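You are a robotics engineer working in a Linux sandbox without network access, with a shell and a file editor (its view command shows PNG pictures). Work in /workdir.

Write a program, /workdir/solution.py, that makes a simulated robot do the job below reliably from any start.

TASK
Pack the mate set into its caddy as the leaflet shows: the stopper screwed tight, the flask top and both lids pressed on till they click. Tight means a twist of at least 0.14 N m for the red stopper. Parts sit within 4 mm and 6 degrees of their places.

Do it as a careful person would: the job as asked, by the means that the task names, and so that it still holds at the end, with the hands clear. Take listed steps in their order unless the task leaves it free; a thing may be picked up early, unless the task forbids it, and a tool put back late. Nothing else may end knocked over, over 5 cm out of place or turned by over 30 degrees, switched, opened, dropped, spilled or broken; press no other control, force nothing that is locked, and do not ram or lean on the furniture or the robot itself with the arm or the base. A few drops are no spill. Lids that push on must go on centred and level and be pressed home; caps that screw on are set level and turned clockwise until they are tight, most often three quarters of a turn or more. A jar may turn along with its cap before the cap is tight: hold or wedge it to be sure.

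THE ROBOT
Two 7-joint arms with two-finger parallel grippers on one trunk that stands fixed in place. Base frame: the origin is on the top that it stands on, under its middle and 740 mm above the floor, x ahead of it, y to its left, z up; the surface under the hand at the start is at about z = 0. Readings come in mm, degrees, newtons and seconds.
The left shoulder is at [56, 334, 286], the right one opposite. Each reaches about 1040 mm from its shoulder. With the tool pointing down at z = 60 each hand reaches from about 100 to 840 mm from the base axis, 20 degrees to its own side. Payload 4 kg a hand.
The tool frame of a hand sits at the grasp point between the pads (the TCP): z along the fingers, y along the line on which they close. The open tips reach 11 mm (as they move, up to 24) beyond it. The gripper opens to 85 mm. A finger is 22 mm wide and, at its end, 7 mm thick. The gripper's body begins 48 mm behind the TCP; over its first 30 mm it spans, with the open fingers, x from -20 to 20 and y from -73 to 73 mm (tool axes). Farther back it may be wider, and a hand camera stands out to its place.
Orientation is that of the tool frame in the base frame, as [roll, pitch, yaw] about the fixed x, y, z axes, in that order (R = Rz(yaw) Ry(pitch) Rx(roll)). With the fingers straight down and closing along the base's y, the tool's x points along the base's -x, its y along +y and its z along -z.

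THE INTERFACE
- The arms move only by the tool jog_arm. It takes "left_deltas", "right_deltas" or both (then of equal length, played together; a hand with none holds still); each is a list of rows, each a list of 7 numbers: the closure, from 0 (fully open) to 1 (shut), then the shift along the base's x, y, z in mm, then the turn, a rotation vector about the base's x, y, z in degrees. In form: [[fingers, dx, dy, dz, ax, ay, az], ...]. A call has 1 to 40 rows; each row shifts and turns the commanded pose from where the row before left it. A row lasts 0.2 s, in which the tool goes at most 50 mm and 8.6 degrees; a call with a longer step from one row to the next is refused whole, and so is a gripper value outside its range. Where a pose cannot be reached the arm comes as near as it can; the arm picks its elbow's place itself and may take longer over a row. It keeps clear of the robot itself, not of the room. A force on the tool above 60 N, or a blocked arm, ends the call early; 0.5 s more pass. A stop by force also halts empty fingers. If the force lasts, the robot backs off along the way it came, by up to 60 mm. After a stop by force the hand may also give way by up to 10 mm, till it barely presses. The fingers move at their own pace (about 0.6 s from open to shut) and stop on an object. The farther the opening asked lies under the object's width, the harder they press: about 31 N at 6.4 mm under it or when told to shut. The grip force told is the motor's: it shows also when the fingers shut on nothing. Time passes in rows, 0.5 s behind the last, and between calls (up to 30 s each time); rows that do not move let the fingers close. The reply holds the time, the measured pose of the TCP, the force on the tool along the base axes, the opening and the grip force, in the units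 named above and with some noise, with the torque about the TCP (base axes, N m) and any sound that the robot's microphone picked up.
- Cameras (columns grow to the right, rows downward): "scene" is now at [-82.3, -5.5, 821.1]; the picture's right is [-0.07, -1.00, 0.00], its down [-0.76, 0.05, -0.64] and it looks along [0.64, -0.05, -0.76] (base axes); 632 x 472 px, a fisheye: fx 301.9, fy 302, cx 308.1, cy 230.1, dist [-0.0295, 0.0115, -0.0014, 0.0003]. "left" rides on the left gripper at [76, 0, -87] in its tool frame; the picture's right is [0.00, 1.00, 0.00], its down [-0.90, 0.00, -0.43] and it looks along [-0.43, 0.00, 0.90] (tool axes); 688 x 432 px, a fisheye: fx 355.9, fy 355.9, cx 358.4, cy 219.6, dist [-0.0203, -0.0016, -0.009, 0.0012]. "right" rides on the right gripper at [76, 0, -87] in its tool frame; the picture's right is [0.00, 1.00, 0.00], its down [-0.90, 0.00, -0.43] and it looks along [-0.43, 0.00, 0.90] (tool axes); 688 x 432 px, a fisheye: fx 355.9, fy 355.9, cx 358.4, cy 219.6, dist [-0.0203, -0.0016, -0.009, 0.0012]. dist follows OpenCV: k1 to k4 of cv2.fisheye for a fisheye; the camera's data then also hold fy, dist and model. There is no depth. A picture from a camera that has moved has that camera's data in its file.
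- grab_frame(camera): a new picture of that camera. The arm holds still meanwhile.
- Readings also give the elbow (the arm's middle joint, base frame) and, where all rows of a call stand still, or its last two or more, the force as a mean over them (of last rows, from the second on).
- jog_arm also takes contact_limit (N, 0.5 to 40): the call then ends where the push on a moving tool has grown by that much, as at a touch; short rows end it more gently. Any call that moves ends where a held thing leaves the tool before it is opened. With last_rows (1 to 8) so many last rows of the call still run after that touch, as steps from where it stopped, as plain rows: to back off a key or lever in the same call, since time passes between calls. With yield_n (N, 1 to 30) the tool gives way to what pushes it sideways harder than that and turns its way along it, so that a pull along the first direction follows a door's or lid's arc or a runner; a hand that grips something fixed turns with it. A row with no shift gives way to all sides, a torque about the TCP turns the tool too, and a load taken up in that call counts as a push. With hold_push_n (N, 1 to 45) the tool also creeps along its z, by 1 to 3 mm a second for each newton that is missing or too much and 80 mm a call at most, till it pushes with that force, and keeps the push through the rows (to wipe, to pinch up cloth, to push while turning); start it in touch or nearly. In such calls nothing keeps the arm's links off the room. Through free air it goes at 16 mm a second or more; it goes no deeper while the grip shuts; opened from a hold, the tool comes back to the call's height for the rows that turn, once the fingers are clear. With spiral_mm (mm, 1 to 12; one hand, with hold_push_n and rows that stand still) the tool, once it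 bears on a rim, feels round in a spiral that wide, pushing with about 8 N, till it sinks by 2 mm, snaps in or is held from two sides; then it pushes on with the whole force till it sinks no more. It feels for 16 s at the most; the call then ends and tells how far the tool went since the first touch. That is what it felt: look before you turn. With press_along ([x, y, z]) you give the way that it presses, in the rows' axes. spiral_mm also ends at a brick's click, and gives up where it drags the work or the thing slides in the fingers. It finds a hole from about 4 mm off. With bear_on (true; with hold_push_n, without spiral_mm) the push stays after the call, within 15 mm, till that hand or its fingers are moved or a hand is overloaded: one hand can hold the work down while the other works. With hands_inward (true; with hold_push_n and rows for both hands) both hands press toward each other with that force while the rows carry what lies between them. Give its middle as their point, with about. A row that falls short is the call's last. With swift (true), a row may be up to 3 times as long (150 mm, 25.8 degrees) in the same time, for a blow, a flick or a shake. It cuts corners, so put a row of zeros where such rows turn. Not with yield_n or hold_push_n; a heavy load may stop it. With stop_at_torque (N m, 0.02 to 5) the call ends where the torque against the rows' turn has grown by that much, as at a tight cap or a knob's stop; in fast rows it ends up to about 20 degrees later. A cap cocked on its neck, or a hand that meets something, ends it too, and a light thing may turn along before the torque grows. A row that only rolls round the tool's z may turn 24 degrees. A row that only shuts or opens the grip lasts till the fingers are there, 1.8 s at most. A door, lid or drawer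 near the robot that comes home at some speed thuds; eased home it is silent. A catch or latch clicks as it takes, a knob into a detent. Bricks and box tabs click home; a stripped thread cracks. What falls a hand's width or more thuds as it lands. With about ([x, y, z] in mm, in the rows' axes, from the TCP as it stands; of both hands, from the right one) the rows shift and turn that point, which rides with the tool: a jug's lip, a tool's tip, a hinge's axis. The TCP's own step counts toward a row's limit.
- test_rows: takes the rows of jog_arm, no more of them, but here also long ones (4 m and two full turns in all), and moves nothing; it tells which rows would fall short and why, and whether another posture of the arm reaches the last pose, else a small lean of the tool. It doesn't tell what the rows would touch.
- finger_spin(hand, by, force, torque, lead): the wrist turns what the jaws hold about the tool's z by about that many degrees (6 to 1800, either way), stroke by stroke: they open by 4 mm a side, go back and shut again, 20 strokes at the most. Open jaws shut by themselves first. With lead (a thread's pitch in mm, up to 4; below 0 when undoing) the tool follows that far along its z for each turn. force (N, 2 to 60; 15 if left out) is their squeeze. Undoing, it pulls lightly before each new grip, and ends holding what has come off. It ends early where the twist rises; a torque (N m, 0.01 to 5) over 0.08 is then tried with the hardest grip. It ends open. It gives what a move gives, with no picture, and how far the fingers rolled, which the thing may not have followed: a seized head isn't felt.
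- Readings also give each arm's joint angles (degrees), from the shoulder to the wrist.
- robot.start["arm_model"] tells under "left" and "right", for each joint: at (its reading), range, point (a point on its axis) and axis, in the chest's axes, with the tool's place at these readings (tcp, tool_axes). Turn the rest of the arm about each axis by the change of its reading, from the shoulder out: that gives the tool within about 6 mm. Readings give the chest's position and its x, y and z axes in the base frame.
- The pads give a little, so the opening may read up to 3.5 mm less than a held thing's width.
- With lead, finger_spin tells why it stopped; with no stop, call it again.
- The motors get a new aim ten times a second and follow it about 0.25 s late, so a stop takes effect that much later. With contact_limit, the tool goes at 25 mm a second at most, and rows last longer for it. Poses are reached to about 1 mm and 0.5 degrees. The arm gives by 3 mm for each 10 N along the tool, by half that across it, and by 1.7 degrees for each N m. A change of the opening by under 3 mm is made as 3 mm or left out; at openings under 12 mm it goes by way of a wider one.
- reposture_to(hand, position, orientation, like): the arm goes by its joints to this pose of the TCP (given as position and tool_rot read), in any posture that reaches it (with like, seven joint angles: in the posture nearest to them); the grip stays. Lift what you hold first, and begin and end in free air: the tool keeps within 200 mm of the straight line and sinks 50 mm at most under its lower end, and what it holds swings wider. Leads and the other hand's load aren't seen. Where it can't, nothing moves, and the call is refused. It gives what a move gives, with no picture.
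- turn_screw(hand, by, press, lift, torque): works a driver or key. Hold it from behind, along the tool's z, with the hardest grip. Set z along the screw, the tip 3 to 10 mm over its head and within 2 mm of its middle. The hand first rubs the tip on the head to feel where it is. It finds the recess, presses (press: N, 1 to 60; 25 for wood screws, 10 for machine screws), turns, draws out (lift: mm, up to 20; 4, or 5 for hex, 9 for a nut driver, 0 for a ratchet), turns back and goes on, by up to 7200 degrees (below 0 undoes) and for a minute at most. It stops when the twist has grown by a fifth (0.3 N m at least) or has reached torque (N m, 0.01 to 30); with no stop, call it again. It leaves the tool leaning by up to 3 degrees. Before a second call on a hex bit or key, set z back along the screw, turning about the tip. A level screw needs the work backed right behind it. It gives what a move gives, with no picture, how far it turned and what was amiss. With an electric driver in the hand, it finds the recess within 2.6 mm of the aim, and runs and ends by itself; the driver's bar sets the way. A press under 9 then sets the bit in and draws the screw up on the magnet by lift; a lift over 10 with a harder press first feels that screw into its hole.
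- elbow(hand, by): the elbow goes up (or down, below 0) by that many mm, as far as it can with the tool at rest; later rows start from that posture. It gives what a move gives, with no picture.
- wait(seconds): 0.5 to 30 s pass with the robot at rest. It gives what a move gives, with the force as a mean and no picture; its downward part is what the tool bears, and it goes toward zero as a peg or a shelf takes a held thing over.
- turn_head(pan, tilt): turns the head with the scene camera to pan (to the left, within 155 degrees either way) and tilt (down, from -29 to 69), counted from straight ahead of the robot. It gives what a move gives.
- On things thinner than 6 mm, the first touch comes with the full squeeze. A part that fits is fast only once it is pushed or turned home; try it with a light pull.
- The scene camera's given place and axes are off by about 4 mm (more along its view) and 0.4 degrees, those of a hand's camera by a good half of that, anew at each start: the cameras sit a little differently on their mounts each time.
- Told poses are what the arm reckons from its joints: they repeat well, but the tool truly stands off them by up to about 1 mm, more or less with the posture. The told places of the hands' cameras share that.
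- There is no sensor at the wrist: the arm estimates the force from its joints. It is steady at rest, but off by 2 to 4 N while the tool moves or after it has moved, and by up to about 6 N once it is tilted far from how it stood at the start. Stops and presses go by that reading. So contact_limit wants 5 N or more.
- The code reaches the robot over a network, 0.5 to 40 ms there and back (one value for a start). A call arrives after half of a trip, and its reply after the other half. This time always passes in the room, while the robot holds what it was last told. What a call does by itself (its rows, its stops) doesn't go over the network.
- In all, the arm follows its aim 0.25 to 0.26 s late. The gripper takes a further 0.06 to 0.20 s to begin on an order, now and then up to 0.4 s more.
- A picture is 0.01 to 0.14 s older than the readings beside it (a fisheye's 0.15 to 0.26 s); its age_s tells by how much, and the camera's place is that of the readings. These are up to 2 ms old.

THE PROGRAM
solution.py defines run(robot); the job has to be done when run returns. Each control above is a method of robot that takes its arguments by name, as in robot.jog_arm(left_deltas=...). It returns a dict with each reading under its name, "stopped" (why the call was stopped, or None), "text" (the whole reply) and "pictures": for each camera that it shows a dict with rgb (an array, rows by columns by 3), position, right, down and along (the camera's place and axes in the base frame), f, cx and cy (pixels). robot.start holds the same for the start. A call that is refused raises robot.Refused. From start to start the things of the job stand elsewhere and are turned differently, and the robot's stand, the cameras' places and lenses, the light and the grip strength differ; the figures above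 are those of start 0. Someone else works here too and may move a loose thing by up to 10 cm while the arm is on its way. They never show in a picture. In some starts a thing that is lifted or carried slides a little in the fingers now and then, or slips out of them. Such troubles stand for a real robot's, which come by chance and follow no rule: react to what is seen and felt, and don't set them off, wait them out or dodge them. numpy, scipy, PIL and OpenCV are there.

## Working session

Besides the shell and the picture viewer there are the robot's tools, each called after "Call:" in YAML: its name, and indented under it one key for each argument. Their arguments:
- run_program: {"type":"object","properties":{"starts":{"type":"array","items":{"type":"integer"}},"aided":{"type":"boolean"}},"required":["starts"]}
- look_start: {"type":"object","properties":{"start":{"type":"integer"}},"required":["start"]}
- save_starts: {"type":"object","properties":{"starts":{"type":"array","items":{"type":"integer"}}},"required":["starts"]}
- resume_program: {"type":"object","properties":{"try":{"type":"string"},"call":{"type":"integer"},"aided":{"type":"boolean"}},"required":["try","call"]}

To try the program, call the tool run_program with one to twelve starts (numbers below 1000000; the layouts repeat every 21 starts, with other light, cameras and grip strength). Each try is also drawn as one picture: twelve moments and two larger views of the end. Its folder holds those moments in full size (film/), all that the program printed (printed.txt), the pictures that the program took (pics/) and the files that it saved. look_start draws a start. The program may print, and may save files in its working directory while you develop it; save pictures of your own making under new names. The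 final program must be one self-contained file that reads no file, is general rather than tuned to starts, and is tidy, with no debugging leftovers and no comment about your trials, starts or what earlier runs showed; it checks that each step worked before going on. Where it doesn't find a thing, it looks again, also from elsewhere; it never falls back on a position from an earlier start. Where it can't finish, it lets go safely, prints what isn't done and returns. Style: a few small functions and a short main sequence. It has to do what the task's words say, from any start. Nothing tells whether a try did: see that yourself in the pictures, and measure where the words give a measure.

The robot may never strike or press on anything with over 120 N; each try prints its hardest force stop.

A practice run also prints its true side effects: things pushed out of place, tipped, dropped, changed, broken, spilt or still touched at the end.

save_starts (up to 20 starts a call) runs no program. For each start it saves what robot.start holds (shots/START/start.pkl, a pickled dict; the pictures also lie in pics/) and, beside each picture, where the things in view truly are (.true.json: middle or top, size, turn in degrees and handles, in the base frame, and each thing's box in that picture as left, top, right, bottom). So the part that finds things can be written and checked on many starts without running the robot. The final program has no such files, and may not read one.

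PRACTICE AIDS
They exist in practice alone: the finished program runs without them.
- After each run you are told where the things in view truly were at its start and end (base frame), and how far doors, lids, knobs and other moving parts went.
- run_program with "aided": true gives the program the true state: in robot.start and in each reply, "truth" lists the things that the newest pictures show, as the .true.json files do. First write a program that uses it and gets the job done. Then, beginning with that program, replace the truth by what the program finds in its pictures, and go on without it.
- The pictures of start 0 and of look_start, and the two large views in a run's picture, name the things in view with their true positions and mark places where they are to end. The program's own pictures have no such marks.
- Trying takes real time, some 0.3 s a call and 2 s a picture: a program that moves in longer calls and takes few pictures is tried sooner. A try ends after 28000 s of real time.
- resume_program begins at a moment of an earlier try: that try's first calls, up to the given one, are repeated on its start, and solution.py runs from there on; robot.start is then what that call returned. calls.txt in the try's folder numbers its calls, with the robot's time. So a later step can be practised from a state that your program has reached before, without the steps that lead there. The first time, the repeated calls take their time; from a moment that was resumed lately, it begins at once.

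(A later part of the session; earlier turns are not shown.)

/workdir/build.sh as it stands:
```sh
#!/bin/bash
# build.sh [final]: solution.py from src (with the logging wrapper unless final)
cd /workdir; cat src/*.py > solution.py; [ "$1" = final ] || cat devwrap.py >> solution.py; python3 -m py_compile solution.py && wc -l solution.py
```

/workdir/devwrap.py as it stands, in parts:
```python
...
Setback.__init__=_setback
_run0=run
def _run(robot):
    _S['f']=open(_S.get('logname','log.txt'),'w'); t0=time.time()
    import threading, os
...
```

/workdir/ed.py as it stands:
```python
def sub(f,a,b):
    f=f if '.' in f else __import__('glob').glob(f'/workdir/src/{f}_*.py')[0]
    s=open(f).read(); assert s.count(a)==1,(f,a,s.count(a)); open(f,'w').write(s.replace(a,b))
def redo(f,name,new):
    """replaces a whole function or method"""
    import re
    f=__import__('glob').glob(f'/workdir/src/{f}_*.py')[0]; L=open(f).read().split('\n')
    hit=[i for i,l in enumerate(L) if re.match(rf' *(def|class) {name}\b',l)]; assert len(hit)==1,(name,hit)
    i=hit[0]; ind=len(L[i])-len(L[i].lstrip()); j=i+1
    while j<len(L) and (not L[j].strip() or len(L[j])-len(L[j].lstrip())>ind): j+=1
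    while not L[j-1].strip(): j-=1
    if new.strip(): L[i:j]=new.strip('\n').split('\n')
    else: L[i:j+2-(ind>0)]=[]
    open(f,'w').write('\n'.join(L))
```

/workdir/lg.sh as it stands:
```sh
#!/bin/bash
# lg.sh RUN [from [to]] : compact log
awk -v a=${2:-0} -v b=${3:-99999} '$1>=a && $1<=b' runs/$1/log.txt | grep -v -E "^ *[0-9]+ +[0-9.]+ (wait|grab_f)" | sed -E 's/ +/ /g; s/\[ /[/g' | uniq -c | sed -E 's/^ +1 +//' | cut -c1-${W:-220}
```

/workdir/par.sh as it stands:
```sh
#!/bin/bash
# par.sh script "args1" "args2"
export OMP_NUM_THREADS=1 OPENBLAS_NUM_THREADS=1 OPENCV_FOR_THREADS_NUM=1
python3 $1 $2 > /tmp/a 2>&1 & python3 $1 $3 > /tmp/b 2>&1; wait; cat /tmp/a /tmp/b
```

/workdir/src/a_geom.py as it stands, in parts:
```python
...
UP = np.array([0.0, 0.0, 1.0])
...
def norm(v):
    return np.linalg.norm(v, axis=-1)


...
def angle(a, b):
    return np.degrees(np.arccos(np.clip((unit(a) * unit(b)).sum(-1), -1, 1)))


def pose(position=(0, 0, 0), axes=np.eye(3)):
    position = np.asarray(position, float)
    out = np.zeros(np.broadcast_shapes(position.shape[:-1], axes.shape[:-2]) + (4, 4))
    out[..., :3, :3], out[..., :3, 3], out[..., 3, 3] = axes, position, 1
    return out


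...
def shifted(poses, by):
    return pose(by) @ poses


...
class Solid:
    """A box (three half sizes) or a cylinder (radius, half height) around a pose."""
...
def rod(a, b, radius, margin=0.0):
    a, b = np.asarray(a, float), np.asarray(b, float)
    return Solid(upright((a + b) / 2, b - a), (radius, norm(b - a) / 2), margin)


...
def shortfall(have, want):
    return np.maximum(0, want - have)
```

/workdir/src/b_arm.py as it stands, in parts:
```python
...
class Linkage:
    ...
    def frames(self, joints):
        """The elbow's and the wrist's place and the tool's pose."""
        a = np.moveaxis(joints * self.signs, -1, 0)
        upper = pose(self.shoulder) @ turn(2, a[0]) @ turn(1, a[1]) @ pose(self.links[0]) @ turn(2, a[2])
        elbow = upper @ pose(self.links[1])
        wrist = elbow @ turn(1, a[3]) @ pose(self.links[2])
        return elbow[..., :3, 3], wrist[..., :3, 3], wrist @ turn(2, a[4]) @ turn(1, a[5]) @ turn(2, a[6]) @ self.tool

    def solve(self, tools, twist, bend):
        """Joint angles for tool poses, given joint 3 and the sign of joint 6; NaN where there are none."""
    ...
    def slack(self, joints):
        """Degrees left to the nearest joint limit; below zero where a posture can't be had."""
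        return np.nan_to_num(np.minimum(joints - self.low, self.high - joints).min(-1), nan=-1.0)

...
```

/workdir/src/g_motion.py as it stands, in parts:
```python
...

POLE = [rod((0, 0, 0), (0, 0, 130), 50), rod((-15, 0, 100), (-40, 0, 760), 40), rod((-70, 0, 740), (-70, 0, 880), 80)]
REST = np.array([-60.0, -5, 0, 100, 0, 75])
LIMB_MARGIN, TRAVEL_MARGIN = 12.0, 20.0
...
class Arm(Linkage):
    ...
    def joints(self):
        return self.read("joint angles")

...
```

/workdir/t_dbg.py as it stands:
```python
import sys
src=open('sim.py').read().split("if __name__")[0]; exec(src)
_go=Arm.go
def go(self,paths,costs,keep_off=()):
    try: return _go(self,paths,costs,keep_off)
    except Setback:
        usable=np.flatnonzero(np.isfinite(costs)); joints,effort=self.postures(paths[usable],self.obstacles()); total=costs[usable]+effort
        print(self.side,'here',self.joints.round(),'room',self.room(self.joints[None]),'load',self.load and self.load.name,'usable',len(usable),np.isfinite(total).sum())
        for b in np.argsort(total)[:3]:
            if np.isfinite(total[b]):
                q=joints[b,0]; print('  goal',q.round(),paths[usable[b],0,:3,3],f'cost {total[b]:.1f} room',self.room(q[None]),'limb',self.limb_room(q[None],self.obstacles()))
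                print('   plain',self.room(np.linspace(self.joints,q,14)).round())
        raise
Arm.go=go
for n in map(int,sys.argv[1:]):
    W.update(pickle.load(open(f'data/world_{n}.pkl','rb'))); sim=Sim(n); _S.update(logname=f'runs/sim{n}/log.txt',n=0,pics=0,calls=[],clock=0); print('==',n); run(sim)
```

```bash
cd /workdir && python3 - <<'E'
from ed import *
sub('g','''POLE = [rod((0, 0, 0), (0, 0, 130), 50), rod((-15, 0, 100), (-40, 0, 760), 40), rod((-70, 0, 740), (-70, 0, 880), 80)]
''','''POLE = [rod((0, 0, 0), (0, 0, 130), 50), rod((-15, 0, 100), (-40, 0, 760), 40), rod((-70, 0, 740), (-70, 0, 880), 80),
        Solid(pose((-300, 0, 450)), (280, 10, 450))]
''')
redo('g','ways','''
    def lifted(self, joints, tools, lift):
        """Postures like these that hold the tool over the poses; the same where there are none."""
        found = self.solve(shifted(tools, UP * lift), joints[:, 2], np.sign(joints[:, 5]))
        return np.where(((self.slack(found) > 3) & (np.abs(found - joints).max(1) < 70))[:, None], found, joints)

    def ways(self, goal):
        """Ways from here to a posture: low and straight ones first, then by postures like that of rest."""
        here, dice = self.joints, np.random.default_rng(0)
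        count = 3 + int(np.abs((goal - here) * (1, 1, 1, 1, 0.7, 0.7, 0.3)).max() / 45)
        plain = np.linspace(here, goal, count)
        tools = self.frames(plain)[2]
        chord = pose(np.linspace(tools[0, :3, 3], tools[-1, :3, 3], count), tools[:, :3, :3])
        if count == 3 and norm(chord[1, :3, 3] - tools[1, :3, 3]) < 25:
            yield plain[::2]
        for lift, course in product((0, 25, 50, 80, 120, 170, 230, 300), (chord, tools)):
            vias = self.lifted(plain, course, lift)
            yield np.r_[[here], vias[1:-1], [goal]]
            yield np.r_[[here], vias, [goal]]
        for attempt in range(120):
            ends = self.lifted(plain, tools, dice.choice([50, 100, 180]))
            pull = dice.uniform(0.3, 1) * np.array([0, 1, 1, 1, attempt % 2, attempt % 2, 0])
            vias = plain + pull * (np.r_[REST, 0] - plain - (0, 10, 0, 20, 0, 0, 0)) + dice.normal(0, 4 + attempt // 8, 7)
            yield np.r_[[here, ends[0]], np.clip(vias, self.low + 4, self.high - 4), [ends[-1], goal]]
''')
sub('devwrap.py',"_run0=run\n","_run0=run\nTRIES=4\n")
E
timeout 500 ./par.sh t_dbg.py "2 7" "5" | grep -v Setback; ./build.sh
```

```text
== 2
right here [-60.  -5.   0. 100.  -0.  75. -74.] room [195.9] load None usable 11 1
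  goal [81. 53.  0. 86. 84. 46. 52.] [379.8 290.5 118.8] cost 6.2 room [11.6] limb [5.6]
   plain [196. 229. 248. 253. 255. 254. 187.  95.  20. -12.  44. 116.  29.  12.]
right here [-60.  -5.   0. 100.  -0.  75. -74.] room [195.9] load None usable 11 1
  goal [81. 53.  0. 86. 84. 46. 52.] [379.8 290.5 118.8] cost 6.2 room [11.6] limb [5.6]
   plain [196. 229. 248. 253. 255. 254. 187.  95.  20. -12.  44. 116.  29.  12.]
right here [-60.  -5.   0. 100.  -0.  75. -74.] room [195.9] load None usable 11 1
  goal [81. 53.  0. 86. 84. 46. 52.] [379.8 290.5 118.8] cost 6.2 room [11.6] limb [5.6]
   plain [196. 229. 248. 253. 255. 254. 187.  95.  20. -12.  44. 116.  29.  12.]
right here [-60.  -5.   0. 100.  -0.  75. -74.] room [195.9] load None usable 11 1
  goal [81. 53.  0. 86. 84. 46. 52.] [379.8 290.5 118.8] cost 6.2 room [11.6] limb [5.6]
   plain [196. 229. 248. 253. 255. 254. 187.  95.  20. -12.  44. 116.  29.  12.]
Not done: stopper, flask top, white tin, green tin, green lid, white lid, gourd, straw, brush
clock 308 real 13 cpu 13 calls 175 pics 28 MB 124
== 7
right here [ 77.  43. -25.  90.  36.  54.  76.] room [7.] load green lid usable 13 13
  goal [ 34.  26.   0.  75.   6.  69. 149.] [531.4 -46.8 303.8] cost 2.8 room [31.5] limb [81.6]
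   plain [ 7. -5. 18. 43. 56. 69. 71. 73. 75. 76. 42. 15. 10. 32.]
  goal [ 24.  36.   0.  57. -12.  89. -78.] [538.3 -50.  303.8] cost 3.1 room [31.3] limb [67.]
   plain [ 7. -7.  8. 32. 52. 62. 63. 64. 65. 66. 38. 15.  9. 31.]
  goal [ 24.  34.   0.  62. -12.  84. -92.] [537.2 -50.6 303.8] cost 3.1 room [31.9] limb [71.7]
   plain [ 7. -8.  5. 31. 53. 64. 65. 66. 68. 69. 39. 15.  9. 32.]
right here [ 77.  39. -25.  87.  32.  59.  81.] room [3.3] load green lid usable 13 13
  goal [ 34.  26.   0.  75.   6.  69. 149.] [531.4 -46.8 303.8] cost 2.8 room [31.5] limb [81.6]
   plain [ 3.  4. 18. 43. 73. 74. 75. 77. 78. 80. 47. 18. 14. 32.]
  goal [ 24.  36.   0.  57. -12.  89. -78.] [538.3 -50.  303.8] cost 3.1 room [31.3] limb [67.]
   plain [ 3.  0. 15. 49. 67. 67. 67. 67. 68. 68. 43. 18. 13. 31.]
  goal [ 24.  34.   0.  62. -12.  84. -92.] [537.2 -50.6 303.8] cost 3.1 room [31.9] limb [71.7]
   plain [ 3.  2. 16. 48. 68. 68. 69. 70. 71. 72. 45. 18. 13. 32.]
The mate set is packed.
clock 872 real 44 cpu 57 calls 501 pics 88 MB 140
== 5
left here [ 137.   29.  -25.  137.   42.   51. -151.] room [20.4] load white tin usable 11 1
  goal [  18.   39.    0.  123. -100.   57.  -20.] [416.3 -52.9 165.4] cost 2.0 room [14.6] limb [166.9]
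   plain [ 20.  16.  12.  10. -38. -68. -30.  -9. -36. -45. -10.  -8.   9.  15.]
left here [ 135.   19.  -25.  134.   33.   58. -139.] room [49.8] load white tin usable 11 1
  goal [  18.   39.    0.  123. -100.   57.  -20.] [416.3 -52.9 165.4] cost 1.9 room [14.6] limb [166.9]
   plain [ 50.  56.  41.  12. -42. -69. -30. -19. -49. -45.   1.  -8.  19.  15.]
left here [ 134.   11.  -25.  129.   27.   67. -129.] room [52.5] load white tin usable 11 1
  goal [  18.   39.    0.  123. -100.   57.  -20.] [416.3 -52.9 165.4] cost 1.9 room [14.6] limb [166.9]
   plain [ 53.  62.  49.   8. -48. -70. -33. -28. -50. -39.   3.  -8.  29.  15.]
The mate set is packed.
clock 900 real 44 cpu 45 calls 519 pics 92 MB 132
1533 solution.py
```

```bash
cd /workdir && python3 - <<'E'
from ed import *
redo('g','route','''
    def route(self, goal):
        """The first way that runs well clear and keeps a load as upright as at its ends, else the best free one."""
        ends, best, least = np.array([self.joints, goal]), None, np.inf
        tight, places = self.room(ends) - 1.5, self.frames(ends)[2][:, :3, 3]
        for number, way in enumerate(self.ways(goal)):
            joints = np.vstack([np.linspace(a, b, 3 + int(np.abs(b - a).sum() / 3)) for a, b in zip(way, way[1:])])
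            tools, room = self.frames(joints)[2], self.room(joints)
            wanted = np.minimum(TRAVEL_MARGIN, (tight + 0.15 * norm(tools[:, None, :3, 3] - places)).min(1))
            tilts = angle((tools @ self.grip)[:, :3, 2], UP) if self.load else np.zeros(1)
            flaws = shortfall(room, wanted).max() + shortfall(max(tilts[0], tilts[-1]) + 30, tilts.max()) / 10
            if (room >= np.minimum(wanted - 3, 8)).all() and flaws < least:
                best, least = way, flaws
            if least <= number // 33 * 2:
                break
        return best
''')
E
timeout 500 ./par.sh t_dbg.py "2 7" "5" | grep -v Setback; ./build.sh
```

```text
== 2
The mate set is packed.
clock 1021 real 46 cpu 46 calls 563 pics 91 MB 124
== 7
right here [ 77.  43. -25.  90.  36.  54.  76.] room [7.] load green lid usable 13 13
  goal [ 34.  26.   0.  75.   6.  69. 149.] [531.4 -46.8 303.8] cost 2.8 room [31.5] limb [81.6]
   plain [ 7. -5. 18. 43. 56. 69. 71. 73. 75. 76. 42. 15. 10. 32.]
  goal [ 24.  36.   0.  57. -12.  89. -78.] [538.3 -50.  303.8] cost 3.1 room [31.3] limb [67.]
   plain [ 7. -7.  8. 32. 52. 62. 63. 64. 65. 66. 38. 15.  9. 31.]
  goal [ 24.  34.   0.  62. -12.  84. -92.] [537.2 -50.6 303.8] cost 3.1 room [31.9] limb [71.7]
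   plain [ 7. -8.  5. 31. 53. 64. 65. 66. 68. 69. 39. 15.  9. 32.]
The mate set is packed.
clock 857 real 33 cpu 80 calls 492 pics 88 MB 142
== 5
The mate set is packed.
clock 859 real 37 cpu 37 calls 491 pics 87 MB 133
1534 solution.py
```

Call:
run_program:
  starts: [0,1,2,3,4,9,13,15]
  aided: true

```text
start 0: the program ran to its end; ended at 528 s after 292 calls; force stops 0; side effects: mt stopper is still touched; picture: runs/020_start0/film.png
truly, at the start (base frame, mm): mate caddy middle [537.0, 64.0, 23.0], turned -70.0 degrees; blue flask middle [185.0, -81.0, 91.0], turned -81.0 degrees; green yerba tin middle [733.0, 330.0, 58.0], turned 45.0 degrees; white sugar tin middle [824.0, 487.0, 22.0], turned -47.0 degrees; small gourd middle [350.0, -20.0, 47.0], turned -38.0 degrees; metal straw middle [654.0, 378.0, 92.0], turned 45.0 degrees; straw brush middle [696.0, 417.0, 83.0], turned 45.0 degrees; red stopper middle [394.0, -231.0, 18.0], turned 47.0 degrees; flask top middle [414.0, -82.0, 35.0], turned -56.0 degrees; green tin lid middle [863.0, 337.0, 22.0], turned 170.0 degrees; white tin lid middle [663.0, 174.0, 14.0], turned 131.0 degrees; flask board middle [316.0, -90.0, 4.0], turned 42.0 degrees; mate set leaflet middle [342.0, 342.0, 133.0], turned 54.0 degrees
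truly, at the end (base frame, mm): mate caddy middle [537.0, 64.0, 23.0], turned -70.0 degrees; blue flask middle [508.0, 167.0, 95.0], turned -26.0 degrees; green yerba tin middle [733.0, 330.0, 58.0], turned 45.0 degrees; white sugar tin middle [824.0, 487.0, 22.0], turned -47.0 degrees; small gourd middle [350.0, -20.0, 47.0], turned -38.0 degrees; metal straw middle [654.0, 378.0, 92.0], turned 45.0 degrees; straw brush middle [696.0, 417.0, 83.0], turned 45.0 degrees; red stopper middle [235.0, 626.0, 356.0], turned -40.0 degrees; flask top middle [414.0, -82.0, 35.0], turned -56.0 degrees; green tin lid middle [863.0, 337.0, 22.0], turned 170.0 degrees; white tin lid middle [663.0, 174.0, 14.0], turned 131.0 degrees; mate set leaflet middle [342.0, 342.0, 133.0], turned 54.0 degrees
Setback: the caddy isn't where it was
Setback: the caddy isn't where it was
Setback: the caddy isn't where it was
Setback: the caddy isn't where it was
Not done: stopper, flask top, white tin, green tin, green lid, white lid, gourd, straw, brush
clock 528 real 851 cpu 40 calls 292 pics 46 MB 207

start 1: the program ran to its end; ended at 932 s after 546 calls; force stops 0; side effects: none; picture: runs/020_start1/film.png
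truly, at the start (base frame, mm): mate caddy middle [538.0, -187.0, 23.0], turned -49.0 degrees; blue flask middle [298.0, -574.0, 29.0], turned -82.0 degrees; green yerba tin middle [506.0, 31.0, 58.0], turned 174.0 degrees; white sugar tin middle [503.0, 148.0, 51.0], turned -95.0 degrees; small gourd middle [482.0, -429.0, 47.0], turned 38.0 degrees; metal straw middle [445.0, 91.0, 92.0], turned 87.0 degrees; straw brush middle [451.0, 148.0, 83.0], turned 86.0 degrees; red stopper middle [667.0, -559.0, 18.0], turned -69.0 degrees; flask top middle [559.0, -539.0, 35.0], turned -147.0 degrees; green tin lid middle [654.0, 202.0, 19.0], turned -10.0 degrees; white tin lid middle [599.0, 29.0, 22.0], turned -30.0 degrees; tin board middle [531.0, 116.0, 19.0], turned 87.0 degrees; flask board middle [527.0, -508.0, 4.0], turned 94.0 degrees; mate set leaflet middle [263.0, -223.0, 133.0], turned 88.0 degrees; sky-blue t-shirt middle [384.0, -773.0, 32.0], its own corners (two of the hem, then the upper outer ends) [[380.0, -694.0, 1.0], [388.0, -766.0, 1.0], [286.0, -822.0, 1.0], [461.0, -718.0, 1.0]], the middle of its top edge [362.0, -857.0, 5.0], 20% lying open
truly, at the end (base frame, mm): mate caddy middle [538.0, -188.0, 23.0], turned -49.0 degrees; blue flask middle [472.0, -101.0, 95.0], turned -151.0 degrees; green yerba tin middle [524.0, -153.0, 62.0], turned 176.0 degrees; white sugar tin middle [570.0, -200.0, 55.0], turned -140.0 degrees; small gourd middle [608.0, -261.0, 51.0], turned 66.0 degrees; metal straw middle [507.0, -211.0, 96.0], turned 54.0 degrees; straw brush middle [547.0, -257.0, 87.0], turned 58.0 degrees; flask top middle [472.0, -101.0, 179.0], turned -98.0 degrees; green tin lid middle [524.0, -153.0, 116.0], turned -86.0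 degrees; white tin lid middle [570.0, -200.0, 101.0], turned 8.0 degrees; sky-blue t-shirt middle [384.0, -773.0, 32.0], its own corners (two of the hem, then the upper outer ends) [[380.0, -694.0, 1.0], [388.0, -766.0, 1.0], [286.0, -822.0, 1.0], [461.0, -718.0, 1.0]], the middle of its top edge [362.0, -857.0, 5.0], 20% lying open
Setback: the flask isn't where it was
The mate set is packed.
clock 932 real 1542 cpu 80 calls 546 pics 94 MB 207

start 2: the program ran to its end; ended at 755 s after 347 calls; force stops 0; side effects: none; picture: runs/020_start2/film.png
truly, at the start (base frame, mm): mate caddy middle [520.0, 239.0, 23.0], turned -40.0 degrees; blue flask middle [812.0, 180.0, 91.0], turned -145.0 degrees; green yerba tin middle [287.0, 183.0, 58.0], turned 175.0 degrees; white sugar tin middle [76.0, 186.0, 22.0], turned -93.0 degrees; small gourd middle [652.0, 74.0, 31.0], turned 117.0 degrees; metal straw middle [259.0, 105.0, 92.0], turned 175.0 degrees; straw brush middle [202.0, 113.0, 83.0], turned 175.0 degrees; red stopper middle [741.0, 252.0, 23.0], turned 97.0 degrees; flask top middle [952.0, 285.0, 31.0], turned 159.0 degrees; green tin lid middle [241.0, 271.0, 22.0], turned 139.0 degrees; white tin lid middle [323.0, 267.0, 22.0], turned -102.0 degrees; mate set leaflet middle [413.0, -86.0, 133.0], turned 171.0 degrees; tin board middle [237.0, 192.0, 19.0], turned 175.0 degrees
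truly, at the end (base frame, mm): mate caddy middle [520.0, 239.0, 23.0], turned -40.0 degrees; blue flask middle [443.0, 314.0, 95.0], turned 177.0 degrees; green yerba tin middle [287.0, 183.0, 58.0], turned 175.0 degrees; white sugar tin middle [76.0, 186.0, 22.0], turned -93.0 degrees; small gourd middle [652.0, 74.0, 31.0], turned 117.0 degrees; metal straw middle [259.0, 105.0, 92.0], turned 175.0 degrees; straw brush middle [202.0, 113.0, 83.0], turned 175.0 degrees; flask top middle [443.0, 314.0, 179.0], turned 93.0 degrees; green tin lid middle [241.0, 271.0, 22.0], turned 139.0 degrees; white tin lid middle [323.0, 267.0, 22.0], turned -102.0 degrees
Setback: the flask isn't where it was
Setback: the left arm finds no way
Setback: the right arm finds no way
Setback: the left arm finds no way
Setback: the left arm finds no way
Not done: white tin, green tin, green lid, white lid, gourd, straw, brush
clock 755 real 1158 cpu 98 calls 347 pics 50 MB 196

start 3: the program ran to its end; ended at 758 s after 413 calls; force stops 0; side effects: mt yerba lid is still touched; picture: runs/020_start3/film.png
truly, at the start (base frame, mm): mate caddy middle [594.0, -208.0, 23.0], turned -103.0 degrees; blue flask middle [617.0, -435.0, 91.0], turned 120.0 degrees; green yerba tin middle [425.0, -68.0, 50.0], turned -6.0 degrees; white sugar tin middle [516.0, 283.0, 22.0], turned -6.0 degrees; small gourd middle [393.0, -416.0, 44.0], turned -101.0 degrees; metal straw middle [445.0, 80.0, 92.0], turned 90.0 degrees; straw brush middle [448.0, 137.0, 83.0], turned 90.0 degrees; red stopper middle [568.0, -538.0, 23.0], turned 94.0 degrees; flask top middle [663.0, -576.0, 31.0], turned 134.0 degrees; green tin lid middle [632.0, 222.0, 19.0], turned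 100.0 degrees; white tin lid middle [509.0, 41.0, 22.0], turned 179.0 degrees; flask board middle [530.0, -490.0, 4.0], turned 90.0 degrees; mate set leaflet middle [248.0, -215.0, 133.0], turned 89.0 degrees; tin board middle [530.0, 110.0, 19.0], turned 90.0 degrees; sky-blue t-shirt middle [384.0, -773.0, 32.0], its own corners (two of the hem, then the upper outer ends) [[380.0, -694.0, 1.0], [388.0, -766.0, 1.0], [286.0, -822.0, 1.0], [461.0, -718.0, 1.0]], the middle of its top edge [362.0, -857.0, 5.0], 20% lying open
truly, at the end (base frame, mm): mate caddy middle [594.0, -208.0, 23.0], turned -103.0 degrees; blue flask middle [627.0, -106.0, 95.0], turned 147.0 degrees; green yerba tin middle [614.0, -175.0, 62.0], turned -35.0 degrees; white sugar tin middle [603.0, -242.0, 55.0], turned -168.0 degrees; small gourd middle [393.0, -416.0, 44.0], turned -101.0 degrees; metal straw middle [445.0, 80.0, 92.0], turned 90.0 degrees; straw brush middle [448.0, 137.0, 83.0], turned 90.0 degrees; flask top middle [627.0, -106.0, 179.0], turned -175.0 degrees; green tin lid middle [920.0, -7.0, 275.0], turned 145.0 degrees; white tin lid middle [509.0, 41.0, 22.0], turned 179.0 degrees; sky-blue t-shirt middle [384.0, -773.0, 32.0], its own corners (two of the hem, then the upper outer ends) [[380.0, -694.0, 1.0], [388.0, -766.0, 1.0], [286.0, -822.0, 1.0], [461.0, -718.0, 1.0]], the middle of its top edge [362.0, -857.0, 5.0], 20% lying open
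Setback: the flask top isn't where it was
Setback: the flask top isn't where it was
Setback: the left arm finds no way
Setback: the left arm finds no way
Setback: the left arm finds no way
Setback: the left arm finds no way
Not done: green lid, white lid, gourd, straw, brush
clock 758 real 1216 cpu 61 calls 413 pics 67 MB 203

start 4: the program ran to its end; ended at 793 s after 436 calls; force stops 0; side effects: none; picture: runs/020_start4/film.png
truly, at the start (base frame, mm): mate caddy middle [436.0, -15.0, 23.0], turned 30.0 degrees; blue flask middle [357.0, -374.0, 91.0], turned -131.0 degrees; green yerba tin middle [401.0, 239.0, 58.0], turned 8.0 degrees; white sugar tin middle [402.0, 356.0, 51.0], turned -145.0 degrees; small gourd middle [339.0, -223.0, 47.0], turned 79.0 degrees; metal straw middle [341.0, 306.0, 92.0], turned 80.0 degrees; straw brush middle [353.0, 362.0, 83.0], turned 80.0 degrees; red stopper middle [543.0, -280.0, 23.0], turned 18.0 degrees; flask top middle [473.0, -378.0, 35.0], turned 90.0 degrees; green tin lid middle [562.0, 402.0, 19.0], turned 46.0 degrees; white tin lid middle [498.0, 198.0, 20.0], turned -54.0 degrees; tin board middle [430.0, 321.0, 19.0], turned 80.0 degrees; flask board middle [427.0, -287.0, 4.0], turned 84.0 degrees
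truly, at the end (base frame, mm): mate caddy middle [436.0, -15.0, 23.0], turned 30.0 degrees; blue flask middle [339.0, -63.0, 95.0], turned -86.0 degrees; green yerba tin middle [399.0, -24.0, 62.0], turned 157.0 degrees; white sugar tin middle [454.0, 14.0, 55.0], turned 54.0 degrees; small gourd middle [339.0, -222.0, 47.0], turned 79.0 degrees; metal straw middle [341.0, 306.0, 92.0], turned 80.0 degrees; straw brush middle [353.0, 362.0, 83.0], turned 80.0 degrees; flask top middle [339.0, -63.0, 179.0], turned 135.0 degrees; green tin lid middle [398.0, -24.0, 117.0], turned 102.0 degrees; white tin lid middle [491.0, 171.0, 14.0], turned -55.0 degrees; sky-blue t-shirt middle [284.0, -573.0, 32.0], its own corners (two of the hem, then the upper outer ends) [[280.0, -494.0, 1.0], [288.0, -566.0, 1.0], [186.0, -622.0, 1.0], [361.0, -518.0, 1.0]], the middle of its top edge [262.0, -657.0, 5.0], 20% lying open
Setback: the green tin isn't where it was
Setback: the green lid slipped out of the fingers
Setback: the green lid slipped out of the fingers
Setback: the green lid isn't where it was
Setback: the green lid isn't where it was
Not done: green lid, white lid, gourd, straw, brush
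clock 793 real 1252 cpu 68 calls 436 pics 80 MB 210

start 9: the program ran to its end; ended at 292 s after 170 calls; force stops 0; side effects: none; picture: runs/020_start9/film.png
truly, at the start (base frame, mm): mate caddy middle [543.0, 200.0, 23.0], turned -152.0 degrees; blue flask middle [932.0, 230.0, 91.0], turned 142.0 degrees; green yerba tin middle [334.0, 140.0, 58.0], turned -115.0 degrees; white sugar tin middle [188.0, 279.0, 51.0], turned 94.0 degrees; small gourd middle [772.0, 203.0, 47.0], turned 89.0 degrees; metal straw middle [270.0, 95.0, 92.0], turned -180.0 degrees; straw brush middle [213.0, 98.0, 83.0], turned 180.0 degrees; red stopper middle [846.0, 265.0, 23.0], turned -60.0 degrees; flask top middle [752.0, 300.0, 31.0], turned -173.0 degrees; green tin lid middle [136.0, 102.0, 21.0], turned 74.0 degrees; white tin lid middle [309.0, 220.0, 22.0], turned 14.0 degrees; mate set leaflet middle [484.0, -104.0, 133.0], turned -168.0 degrees; tin board middle [240.0, 180.0, 19.0], turned -180.0 degrees
truly, at the end (base frame, mm): mate caddy middle [543.0, 200.0, 23.0], turned -152.0 degrees; blue flask middle [932.0, 230.0, 91.0], turned 142.0 degrees; green yerba tin middle [334.0, 140.0, 58.0], turned -115.0 degrees; white sugar tin middle [188.0, 279.0, 51.0], turned 94.0 degrees; small gourd middle [772.0, 203.0, 47.0], turned 89.0 degrees; metal straw middle [270.0, 95.0, 92.0], turned -180.0 degrees; straw brush middle [213.0, 98.0, 83.0], turned 180.0 degrees; red stopper middle [846.0, 265.0, 23.0], turned -60.0 degrees; flask top middle [752.0, 300.0, 31.0], turned -173.0 degrees; green tin lid middle [136.0, 102.0, 21.0], turned 74.0 degrees; white tin lid middle [309.0, 220.0, 22.0], turned 14.0 degrees
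Setback: the flask isn't where it was
Setback: the flask isn't where it was
Setback: the flask isn't where it was
Setback: the flask isn't where it was
Not done: flask, stopper, flask top, white tin, green tin, green lid, white lid, gourd, straw, brush
clock 292 real 445 cpu 35 calls 170 pics 32 MB 200

start 13: the program ran to its end; ended at 892 s after 506 calls; force stops 0; side effects: none; picture: runs/020_start13/film.png
truly, at the start (base frame, mm): mate caddy middle [563.0, 74.0, 23.0], turned -46.0 degrees; blue flask middle [253.0, -96.0, 91.0], turned -178.0 degrees; green yerba tin middle [597.0, 341.0, 58.0], turned 136.0 degrees; white sugar tin middle [757.0, 322.0, 51.0], turned -109.0 degrees; small gourd middle [293.0, 62.0, 47.0], turned 21.0 degrees; metal straw middle [654.0, 379.0, 92.0], turned 45.0 degrees; straw brush middle [696.0, 417.0, 83.0], turned 45.0 degrees; red stopper middle [351.0, -59.0, 23.0], turned -63.0 degrees; flask top middle [411.0, -148.0, 35.0], turned -122.0 degrees; green tin lid middle [855.0, 355.0, 22.0], turned 6.0 degrees; white tin lid middle [747.0, 205.0, 22.0], turned 14.0 degrees; flask board middle [311.0, -85.0, 4.0], turned 45.0 degrees; mate set leaflet middle [413.0, 416.0, 133.0], turned 51.0 degrees
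truly, at the end (base frame, mm): mate caddy middle [563.0, 74.0, 23.0], turned -46.0 degrees; blue flask middle [494.0, 156.0, 95.0], turned -138.0 degrees; green yerba tin middle [547.0, 108.0, 62.0], turned -31.0 degrees; white sugar tin middle [596.0, 63.0, 55.0], turned -103.0 degrees; small gourd middle [639.0, 5.0, 51.0], turned 45.0 degrees; metal straw middle [535.0, 49.0, 96.0], turned 10.0 degrees; straw brush middle [575.0, 8.0, 87.0], turned 9.0 degrees; flask top middle [494.0, 156.0, 179.0], turned -97.0 degrees; green tin lid middle [547.0, 108.0, 116.0], turned 108.0 degrees; white tin lid middle [596.0, 63.0, 101.0], turned 3.0 degrees; mate set leaflet middle [413.0, 416.0, 133.0], turned 51.0 degrees
The mate set is packed.
clock 892 real 1459 cpu 69 calls 506 pics 88 MB 206

start 15: the program ran to its end; ended at 548 s after 312 calls; force stops 0; side effects: mt stopper is still touched; picture: runs/020_start15/film.png
truly, at the start (base frame, mm): mate caddy middle [444.0, -36.0, 23.0], turned -157.0 degrees; blue flask middle [212.0, -320.0, 29.0], turned 86.0 degrees; green yerba tin middle [434.0, 296.0, 58.0], turned 128.0 degrees; white sugar tin middle [602.0, 274.0, 22.0], turned -91.0 degrees; small gourd middle [396.0, -346.0, 47.0], turned -111.0 degrees; metal straw middle [331.0, 297.0, 92.0], turned 92.0 degrees; straw brush middle [332.0, 354.0, 83.0], turned 92.0 degrees; red stopper middle [281.0, -214.0, 17.0], turned 105.0 degrees; flask top middle [557.0, -386.0, 31.0], turned 130.0 degrees; green tin lid middle [557.0, 415.0, 18.0], turned 103.0 degrees; white tin lid middle [515.0, 274.0, 22.0], turned -4.0 degrees; tin board middle [415.0, 330.0, 19.0], turned 92.0 degrees; flask board middle [426.0, -297.0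, 4.0], turned 88.0 degrees; mate set leaflet middle [163.0, -12.0, 133.0], turned 90.0 degrees
truly, at the end (base frame, mm): mate caddy middle [444.0, -36.0, 23.0], turned -157.0 degrees; blue flask middle [546.0, -1.0, 95.0], turned -59.0 degrees; green yerba tin middle [434.0, 296.0, 58.0], turned 128.0 degrees; white sugar tin middle [602.0, 274.0, 22.0], turned -91.0 degrees; small gourd middle [396.0, -346.0, 47.0], turned -111.0 degrees; metal straw middle [331.0, 297.0, 92.0], turned 92.0 degrees; straw brush middle [332.0, 354.0, 83.0], turned 92.0 degrees; red stopper middle [228.0, -629.0, 352.0], turned 3.0 degrees; flask top middle [557.0, -386.0, 31.0], turned 130.0 degrees; green tin lid middle [557.0, 415.0, 18.0], turned 103.0 degrees; white tin lid middle [515.0, 274.0, 22.0], turned -4.0 degrees; sky-blue t-shirt middle [284.0, -573.0, 32.0], its own corners (two of the hem, then the upper outer ends) [[280.0, -494.0, 1.0], [288.0, -566.0, 1.0], [186.0, -622.0, 1.0], [361.0, -518.0, 1.0]], the middle of its top edge [262.0, -657.0, 5.0], 20% lying open
Setback: the caddy isn't where it was
Setback: the caddy isn't where it was
Setback: the caddy isn't where it was
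Setback: the caddy isn't where it was
Not done: stopper, flask top, white tin, green tin, green lid, white lid, gourd, straw, brush
clock 548 real 907 cpu 58 calls 312 pics 52 MB 196
```

```bash
cd /workdir; cat > ev.sh <<'E'
#!/bin/bash
# ev.sh RUN [from [to]] : events only
./lg.sh "$@" | grep -v -E "^ *([0-9]+ +)?[0-9]+ [0-9.]+ (repost|jog_ar|turn_h)" | sed -E 's/np.int64//g; s/\([0-9.]+s\)//'
E
chmod +x ev.sh; for n in 0 1 2 3 4 9 13 15; do cp runs/020_start$n/world.pkl /tmp/w$n.pkl; echo "== $n"; ./ev.sh 020_start$n | awk '/ survey /{print;exit} /search/{print}' | sed -E 's/^[0-9]+ [0-9.]+ search //' | awk '{print}' | sed -E 's/\[([0-9.]+), ([0-9.]+)[^]]*\] \[[^]]*\]/\1 \2/' | tr '\n' '|' | cut -c1-1100; echo; done
```

```text
== 0
leaflet v6 0.57 0.43 T0 err[-0.6 -1.5 -0.5] t0 |leaflet v11 0.58 0.41 T0 err[-1.6 -0.4 -0.5] t0 |caddy v11 0.66 0.49 T0 err[-0.3 0.3 0. ] t0 |stopper v11 0.67 0.59 T102 err[-0.5 0.9 8.3] t93 |green lid v11 0.66 0.56 T10 err[3.7 1.8 -0.1] t0 |flask v11 0.48 0.37 T2 err[-0.9 -6.2 1.1] t0 |green tin v11 0.63 0.42 T8 err[5.9 6.3 -2.5] t0 |gourd v11 0.61 0.46 T7 err[-0.1 0.2 3.2] t0 |white lid v11 0.66 0.55 T8 err[0. -0.1 3.8] t0 |white tin v11 0.65 0.57 T88 err[-0. -0.4 6.2] t90 |flask top v11 0.59 0.43 T12 err[2. 2.5 3.1] t0 |brush v11 0.6 0.47 T5 err[1.8 8.1 -2.7] t3 |straw v11 0.51 0.38 T2 err[0.5 4.7 -1.8] t0 |69 112.4 survey clutter [6. -206.] [94. 112. 45.] clutter [21.6 -155.9] [71.5 64.2 115. ] clutter [678.1 408.1] [52. 14. 38.] table [372. 220.] |

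== 1
leaflet v6 0.49 0.42 T0 err[-3.7 -0.7 -0.5] t0 |leaflet v10 0.41 0.4 T0 err[-3.6 -80. -0.5] t0 |caddy v10 0.7 0.51 T0 err[2. 2.4 0. ] t0 |stopper v10 0.72 0.57 T6 err[6.3 2.2 -2.6] t20 |green lid v10 0.64 0.54 T9 err[0.2 1.6 1.6] t12 |flask v10 0.37 0.36 T92 err[49.4 -166.7 1.4] t90 |green tin v10 0.6 0.37 T1 err[1.7 3.8 -0.4] t0 |gourd v10 0.69 0.47 T3 err[0.8 0.1 -1.1] t0 |white lid v10 0.69 0.53 T1 err[2.7 3.9 -1.9] t0 |white tin v10 0.62 0.47 T2 err[1. 4.7 -1.9] t0 |flask top v10 0.65 0.56 T5 err[5. 1.7 -0.1] t0 |brush v10 0.64 0.45 T1 err[0.1 2.2 -0.9] t3 |straw v10 0.5 0.36 T1 err[-1. 4.9 0.3] t0 |57 88.7 survey clutter [414.6 -797.6] [106.6 82.9 45. ] clutter [312. -573.8] [61.6 20.3 45. ] clutter [390. -779.] [71.7 46.2 115. ] clutter [317.8 -564.8] [50.8 4.9 115. ] clutter [446.8 123.5] [52. 14. 38.] table [348|

== 2
leaflet v5 0.45 0.38 T0 err[-0.8 -0.5 -0.5] t0 |leaflet v9 0.52 0.42 T0 err[-3. -0.2 -0.5] t0 |caddy v9 0.68 0.5 T0 err[-1.3 0.4 0. ] t0 |stopper v9 0.7 0.57 T9 err[1.6 1.1 -5.3] t0 |green lid v9 0.73 0.6 T9 err[1.1 0.8 1.7] t0 |flask v9 0.5 0.36 T8 err[4.1 8.3 -2. ] t0 |green tin v9 0.59 0.4 T1 err[0.6 1.5 0.2] t0 |gourd v9 0.72 0.6 T97 err[0.6 -1.1 -0.1] t98 |white lid v9 0.69 0.57 T4 err[1.5 -0.7 2. ] t0 |white tin v9 0.72 0.66 T91 err[1.5 0.9 2.8] t90 |flask top v9 0.55 0.48 T2 err[1.5 0.7 4.1] t10 |brush v9 0.63 0.42 T2 err[2.3 3. 1. ] t3 |straw v9 0.49 0.31 T1 err[-0.4 3.9 -3.5] t0 |56 90.9 survey clutter [1053.3 48.6] [74.6 29.2 45. ] clutter [1037.3 41.5] [54. 24.5 115. ] clutter [229.5 112.7] [52. 14. 38.] table [540. 4.] |

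== 3
leaflet v6 0.52 0.39 T0 err[0. -3.2 -0.5] t0 |leaflet v10 0.6 0.45 T0 err[-2.7 -4.3 -0.5] t0 |caddy v10 0.69 0.51 T0 err[0.9 -1.3 0. ] t0 |stopper v10 0.63 0.44 T5 err[2.9 4. 0. ] t0 |green lid v10 0.72 0.56 T9 err[0.9 -4.9 1.6] t12 |flask v10 0.51 0.46 T2 err[0.5 2.5 -5. ] t0 |green tin v10 0.63 0.41 T1 err[2.3 -2.9 0.9] t0 |gourd v10 0.62 0.55 T20 err[0.9 -0.5 1.1] t16 |white lid v10 0.72 0.58 T9 err[2.7 -2. -2.8] t0 |white tin v10 0.69 0.65 T90 err[1.2 -3.2 1.1] t90 |flask top v10 0.37 0.36 T73 err[-395.4 -287. 4.7] t10 |brush v10 0.61 0.44 T2 err[3.1 -1.8 -4.2] t3 |straw v10 0.58 0.44 T1 err[3.6 -1.4 -1.9] t0 |55 84.7 survey clutter [376.7 -777.6] [96.2 89.6 45. ] clutter [355. -760.9] [67.7 58.8 115. ] clutter [449.8 107.4] [52. 14. 38.] table [360. -236.] |

== 4
leaflet v6 0.61 0.43 T0 err[-1.9 -0.4 -0.5] t0 |leaflet v11 0.62 0.45 T0 err[-1.1 -0.2 -0.5] t0 |caddy v11 0.69 0.5 T0 err[-1.9 -2.6 0. ] t0 |stopper v11 0.75 0.56 T2 err[1.2 -3. -3.7] t0 |green lid v11 0.67 0.51 T11 err[0.9 0.8 -0.1] t11 |flask v11 0.53 0.37 T5 err[6. -2.1 -2.7] t0 |green tin v11 0.66 0.44 T2 err[-0.7 -3.6 -2. ] t0 |gourd v11 0.57 0.44 T2 err[3.4 -5.2 -4.5] t0 |white lid v11 0.64 0.49 T11 err[1.5 -0.8 -2.4] t17 |white tin v11 0.59 0.47 T3 err[0.2 0.4 -2.1] t0 |flask top v11 0.65 0.54 T3 err[0.4 0.9 -3.2] t0 |brush v11 0.57 0.43 T3 err[-0.6 0.9 -1.5] t3 |straw v11 0.52 0.4 T2 err[-2.2 -3.3 -0.2] t0 |56 84.7 survey clutter [270. -572.] [94. 100. 45.] clutter [276.9 -551.4] [74.5 65.7 115. ] clutter [344. 334.] [52. 14. 38.] table [252. -32.] |

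== 9
leaflet v5 0.5 0.36 T0 err[1.9 1.9 -0.5] t0 |leaflet v10 0.52 0.39 T0 err[0.8 -2.6 -0.5] t0 |caddy v10 0.71 0.52 T0 err[4.3 -1.3 0. ] t0 |stopper v10 0.8 0.6 T20 err[6.6 1. -6.3] t0 |green lid v10 0.64 0.53 T4 err[-0. -0.7 -3.7] t18 |flask v10 0.46 0.38 T1 err[3.7 -4.3 -4.2] t0 |green tin v10 0.69 0.44 T0 err[2.2 -0. -4.1] t0 |gourd v10 0.68 0.42 T0 err[5. 1.9 -4.8] t0 |white lid v10 0.62 0.56 T10 err[4.2 2.6 -3.3] t0 |white tin v10 0.61 0.49 T6 err[1.9 4.1 -1.8] t0 |flask top v10 0.43 0.42 T86 err[79.5 -225. -0.7] t10 |brush v10 0.58 0.43 T2 err[0.7 1.2 -4.8] t3 |straw v10 0.51 0.34 T1 err[2.7 -0.1 -4.1] t0 |60 94.5 survey clutter [1054.8 65.1] [58.2 24. 45. ] clutter [1037.5 37.7] [56.4 24.3 115. ] clutter [242.4 97.3] [52. 14. 38.] table [528. 4.] |

== 13
leaflet v6 0.61 0.46 T0 err[1.5 1.9 -0.5] t0 |leaflet v10 0.63 0.43 T0 err[-1.5 -0.5 -0.5] t0 |caddy v10 0.66 0.47 T0 err[0.7 0.5 0. ] t0 |stopper v10 0.83 0.55 T7 err[0.7 0.1 -3.2] t0 |green lid v10 0.62 0.47 T6 err[-1.5 0.1 -2.1] t0 |flask v10 0.53 0.35 T1 err[-1.5 -0.5 -0.4] t0 |green tin v10 0.71 0.44 T3 err[-0.8 -0.1 2.2] t0 |gourd v10 0.7 0.4 T2 err[-1.7 1.2 1.3] t0 |white lid v10 0.68 0.58 T1 err[-2.3 -1.4 0.3] t0 |white tin v10 0.51 0.47 T2 err[-1.1 -0.5 0.2] t0 |flask top v10 0.7 0.57 T6 err[-2. 2.1 -0.9] t0 |brush v10 0.51 0.44 T2 err[6.5 6.8 -2.9] t3 |straw v10 0.44 0.34 T2 err[7.5 8.4 -4.4] t0 |61 100.1 survey clutter [2.9 -173.8] [101.2 86.8 45. ] clutter [20.3 -143.5] [86.8 59.4 115. ] clutter [683.3 405.6] [52. 14. 38.] table [372. 220.] |

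== 15
leaflet v6 0.54 0.39 T0 err[0.6 2.7 -0.5] t0 |leaflet v9 0.52 0.41 T0 err[0.3 4.6 -0.5] t0 |caddy v9 0.73 0.5 T0 err[-0.3 1.3 0. ] t0 |stopper v9 0.68 0.55 T60 err[-1.4 3.4 4.2] t72 |green lid v9 0.63 0.5 T5 err[0.1 -1.4 -2.6] t9 |flask v9 0.63 0.59 T90 err[2.1 2.9 3.1] t90 |green tin v9 0.62 0.42 T4 err[-0.2 1.5 -3.7] t0 |gourd v9 0.65 0.51 T1 err[4.1 1.7 -2.3] t0 |white lid v9 0.66 0.56 T3 err[0.1 -1.2 -2.4] t0 |white tin v9 0.54 0.48 T90 err[-4.2 -2.5 7.4] t90 |flask top v9 0.47 0.44 T6 err[1.4 1.4 -1.4] t10 |brush v9 0.63 0.49 T4 err[-1.3 -0.7 1. ] t3 |straw v9 0.5 0.4 T2 err[-0.3 -2.3 -0.7] t0 |50 76.7 survey clutter [276. -572.] [94. 94. 45.] clutter [269. -551.8] [70.8 56.8 115. ] clutter [327.9 324.7] [52. 14. 38.] table [252. -44.] |
```

```bash
cd /workdir && for n in 0 15 9; do echo "== $n"; ./ev.sh 020_start$n | grep -B7 -A3 -m1 "SETBACK the [cf]"; done; echo == 1;  ./ev.sh 020_start1 | grep -B3 -A4 "SETBACK the [cf]"; echo == 2;  ./ev.sh 020_start2 | grep -B3 -A4 "SETBACK the [cf]"; echo == 3;  ./ev.sh 020_start3 | grep -B3 -A3 "SETBACK the [cf]"
```

```text
== 0
153 266.5 search stopper v2 [0.57, 0.49, 0.41, 0.4] [392.9 -229.2 18. ] T96 err[-1.1 1.8 0. ] t93 
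153 266.5 identify stopper [393.6 -230.3 17.3] T93 err[-0.4 0.7 -0.7] t93 share 0.72 like 0.58 
153 266.5 plan_move stopper right ((88), (180)) h27 cost 5.5 
157 278.4 fit stopper v3 share 0.74 [393.6 -230.2 16.8] T93 err[-0.4 0.8 -1.2] t93 
163 286.7 measure_grip stopper share 0.73 grip [25.6 0.2 20.5] was [26.4 0. 20.7] tilted 2.2 [393.4 -230.6 65.8] T95 err[-0.6 0.4 -1.2] t93 
171 301.6 measure_grip stopper share 0.76 grip [25.2 0.4 21.3] was [25.6 0.2 20.5] tilted 0.5 [508.3 166.7 226.9] T0 err[-0.7 2.7 0.9] t2 
171 301.6 fit caddy v1 share 0.00 [537.8 62.9 22.1] T0 err[0.8 -1.1 -0.9] t0 
171 301.6 SETBACK the caddy isn't where it was
187 330.6 search caddy v3 [0.67, 0.45, 0.37, 0.37] [537.8 62.4 23. ] T0 err[0.8 -1.6 0. ] t0 
197 348.8 measure_grip stopper share 0.69 grip [25.2 0.5 21.2] was [25.2 0.4 21.3] tilted 0.1 [507. 164.7 227.3] T0 err[-2. 2.7 1.3] t1 
197 348.8 fit caddy v1 share 0.00 [537.8 62.4 23. ] T0 err[0.8 -1.6 0. ] t0 
== 15
168 318.2 search stopper v2 [0.44, 0.36, 0.35] [281. -214.4 18.6] T75 err[-0. -0.4 1.6] t72 
168 318.2 identify stopper [281.5 -214.5 18.1] T70 err[0.5 -0.5 1.1] t72 share 0.77 like 0.49 
168 318.2 plan_move stopper right ((88), (180)) h27 cost 5.4 
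172 327.1 fit stopper v3 share 0.70 [281.4 -214.6 17.8] T70 err[0.4 -0.6 0.8] t72 
178 335.4 measure_grip stopper share 0.69 grip [25.6 0.2 21.3] was [26.3 0. 20.5] tilted 3.8 [280.1 -213.5 66.1] T73 err[-0.9 0.5 -0.9] t72 
186 345.6 measure_grip stopper share 0.76 grip [25.4 0.1 21.7] was [25.6 0.2 21.3] tilted 0.5 [546.8 -1.7 229.1] T1 err[0.8 1.3 2.1] t2 
186 345.6 fit caddy v1 share 0.00 [444.6 -37. 23.9] T0 err[0.6 -1. 0.9] t0 
186 345.6 SETBACK the caddy isn't where it was
202 369.3 search caddy v3 [0.71, 0.49, 0.41, 0.41] [443.5 -38.3 23. ] T0 err[-0.5 -2.3 0. ] t0 
212 387.5 measure_grip stopper share 0.73 grip [25.4 0.1 21.7] was [25.4 0.1 21.7] tilted 0.1 [545.9 -6.3 227.3] T1 err[0.9 0.7 2.3] t2 
212 387.5 fit caddy v1 share 0.00 [443.5 -38.3 23. ] T0 err[-0.5 -2.3 0. ] t0 
== 9
60 94.5 survey clutter [1054.8 65.1] [58.2 24. 45. ] clutter [1037.5 37.7] [56.4 24.3 115. ] clutter [242.4 97.3] [52. 14. 38.] table [528. 4.] 
72 121.2 search caddy v3 [0.56, 0.43, 0.37, 0.36] [539.2 200.1 23. ] T0 err[-3.8 0.1 0. ] t0 
72 121.2 identify caddy [541.7 199.2 22.6] T0 err[-1.3 -0.8 -0.4] t0 share 1.00 like 0.52 mount [3.1 1.1 -1.8] [-0.18, 0.09, 0.09] 
89 150.9 search caddy v3 [0.54, 0.41, 0.34, 0.31] [545.8 199.4 23. ] T0 err[2.8 -0.6 0. ] t0 
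89 150.9 identify caddy [543.9 200. 22.3] T0 err[0.9 0. -0.7] t0 share 0.99 like 0.51 mount [-1.1 1.1 -0.5] [-0.13, -0.21, -0.29] 
89 150.9 plan_move flask left ((50), (180)) h81 cost 2.3 
105 180.8 search flask v2 [0.44, 0.37, 0.36, 0.35] [935.9 223.5 89.9] T1 err[3.9 -6.5 -1.1] t0 
105 180.8 SETBACK the flask isn't where it was
113 188.6 search flask v2 [0.49, 0.49, 0.47, 0.47] [1046.7 44.8 39.7] T100 err[114.7 -185.2 -51.3] t0 
113 188.6 plan_move flask NONE 
124 219.2 search flask v2 [0.38, 0.35, 0.34, 0.34] [1064.8 19.5 29.4] T90 err[132.8 -210.5 -61.6] t0 
== 1
91 162.0 identify caddy [538.5 -186.3 23. ] T0 err[0.5 0.7 0. ] t0 share 0.99 like 0.58 mount [-1.6 0.5 2.8] [-0.19, 0.01, 0.28] 
91 162.0 plan_move flask NONE 
102 185.6 search flask v2 [0.31, 0.3, 0.29, 0.29] [374.1 -820.1 31. ] T91 err[76.1 -246.1 2. ] t90 
102 185.6 SETBACK the flask isn't where it was
110 194.9 search flask v2 [0.43, 0.43, 0.38, 0.32] [331.7 -582.4 85.5] T13 err[33.7 -8.4 56.5] t90 
110 194.9 plan_move flask right ((0), (0)) h140 cost 2.4 
117 204.6 search flask v2 [0.68, 0.56, 0.4, 0.39] [299.1 -573.9 30. ] T91 err[1.1 0.1 1. ] t90 
117 204.6 identify flask [299.4 -573.8 28.2] T90 err[1.4 0.2 -0.8] t90 share 0.93 like 0.68 
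== 2
88 160.2 identify caddy [521.1 237.6 22.6] T0 err[1.1 -1.4 -0.4] t0 share 0.99 like 0.64 mount [0.7 -0.2 1.2] [0.04, 0.02, 0.36] 
88 160.2 plan_move flask left ((50), (180)) h81 cost 2.3 
101 190.3 search flask v2 [0.38, 0.28, 0.28, 0.28] [810.9 174.5 91.7] T4 err[-1.1 -5.5 0.7] t0 
101 190.3 SETBACK the flask isn't where it was
109 200.3 search flask v2 [0.51, 0.42, 0.4, 0.37] [823.6 169.2 85.7] T6 err[11.6 -10.8 -5.3] t0 
109 200.3 plan_move flask left ((50), (180)) h78 cost 2.3 
117 209.8 search flask v2 [0.41, 0.29, 0.28, 0.28] [813. 178.8 87.4] T1 err[1. -1.2 -3.6] t0 
117 209.8 identify flask [812. 179.7 90.6] T0 err[0. -0.3 -0.4] t0 share 0.86 like 0.44 
== 3
176 377.6 TEXT clock: 377.6
183 390.9 plan_move flask top right ((62), (180)) h47 cost 3.8 
200 422.6 search flask top v2 [0.35, 0.31, 0.26, 0.26] [155.7 -927.2 32.4] T93 err[-523.3 -263.2 5.4] t0 
200 422.6 SETBACK the flask top isn't where it was
208 435.9 search flask top v2 [0.37, 0.33, 0.31, 0.31] [462. -872.4 38.2] T77 err[-217. -208.4 11.2] t0 
208 435.9 plan_move flask top right ((75), (0)) h42 cost 3.5 
218 455.6 search flask top v2 [0.28, 0.28, 0.26, 0.26] [324.5 -887.2 38.3] T102 err[-354.5 -223.2 11.3] t0 
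218 455.6 SETBACK the flask top isn't where it was
228 472.6 search flask top v2 [0.67, 0.64, 0.53, 0.52] [673.1 -668.1 37.9] T9 err[-5.9 -4.1 10.9] t0 
228 472.6 plan_move flask top right ((0), (0)) h48 cost 0.7 
235 486.1 search flask top v2 [0.51, 0.42, 0.41, 0.41] [677.1 -666. 29.9] T7 err[-1.9 -2. 2.9] t0 
```

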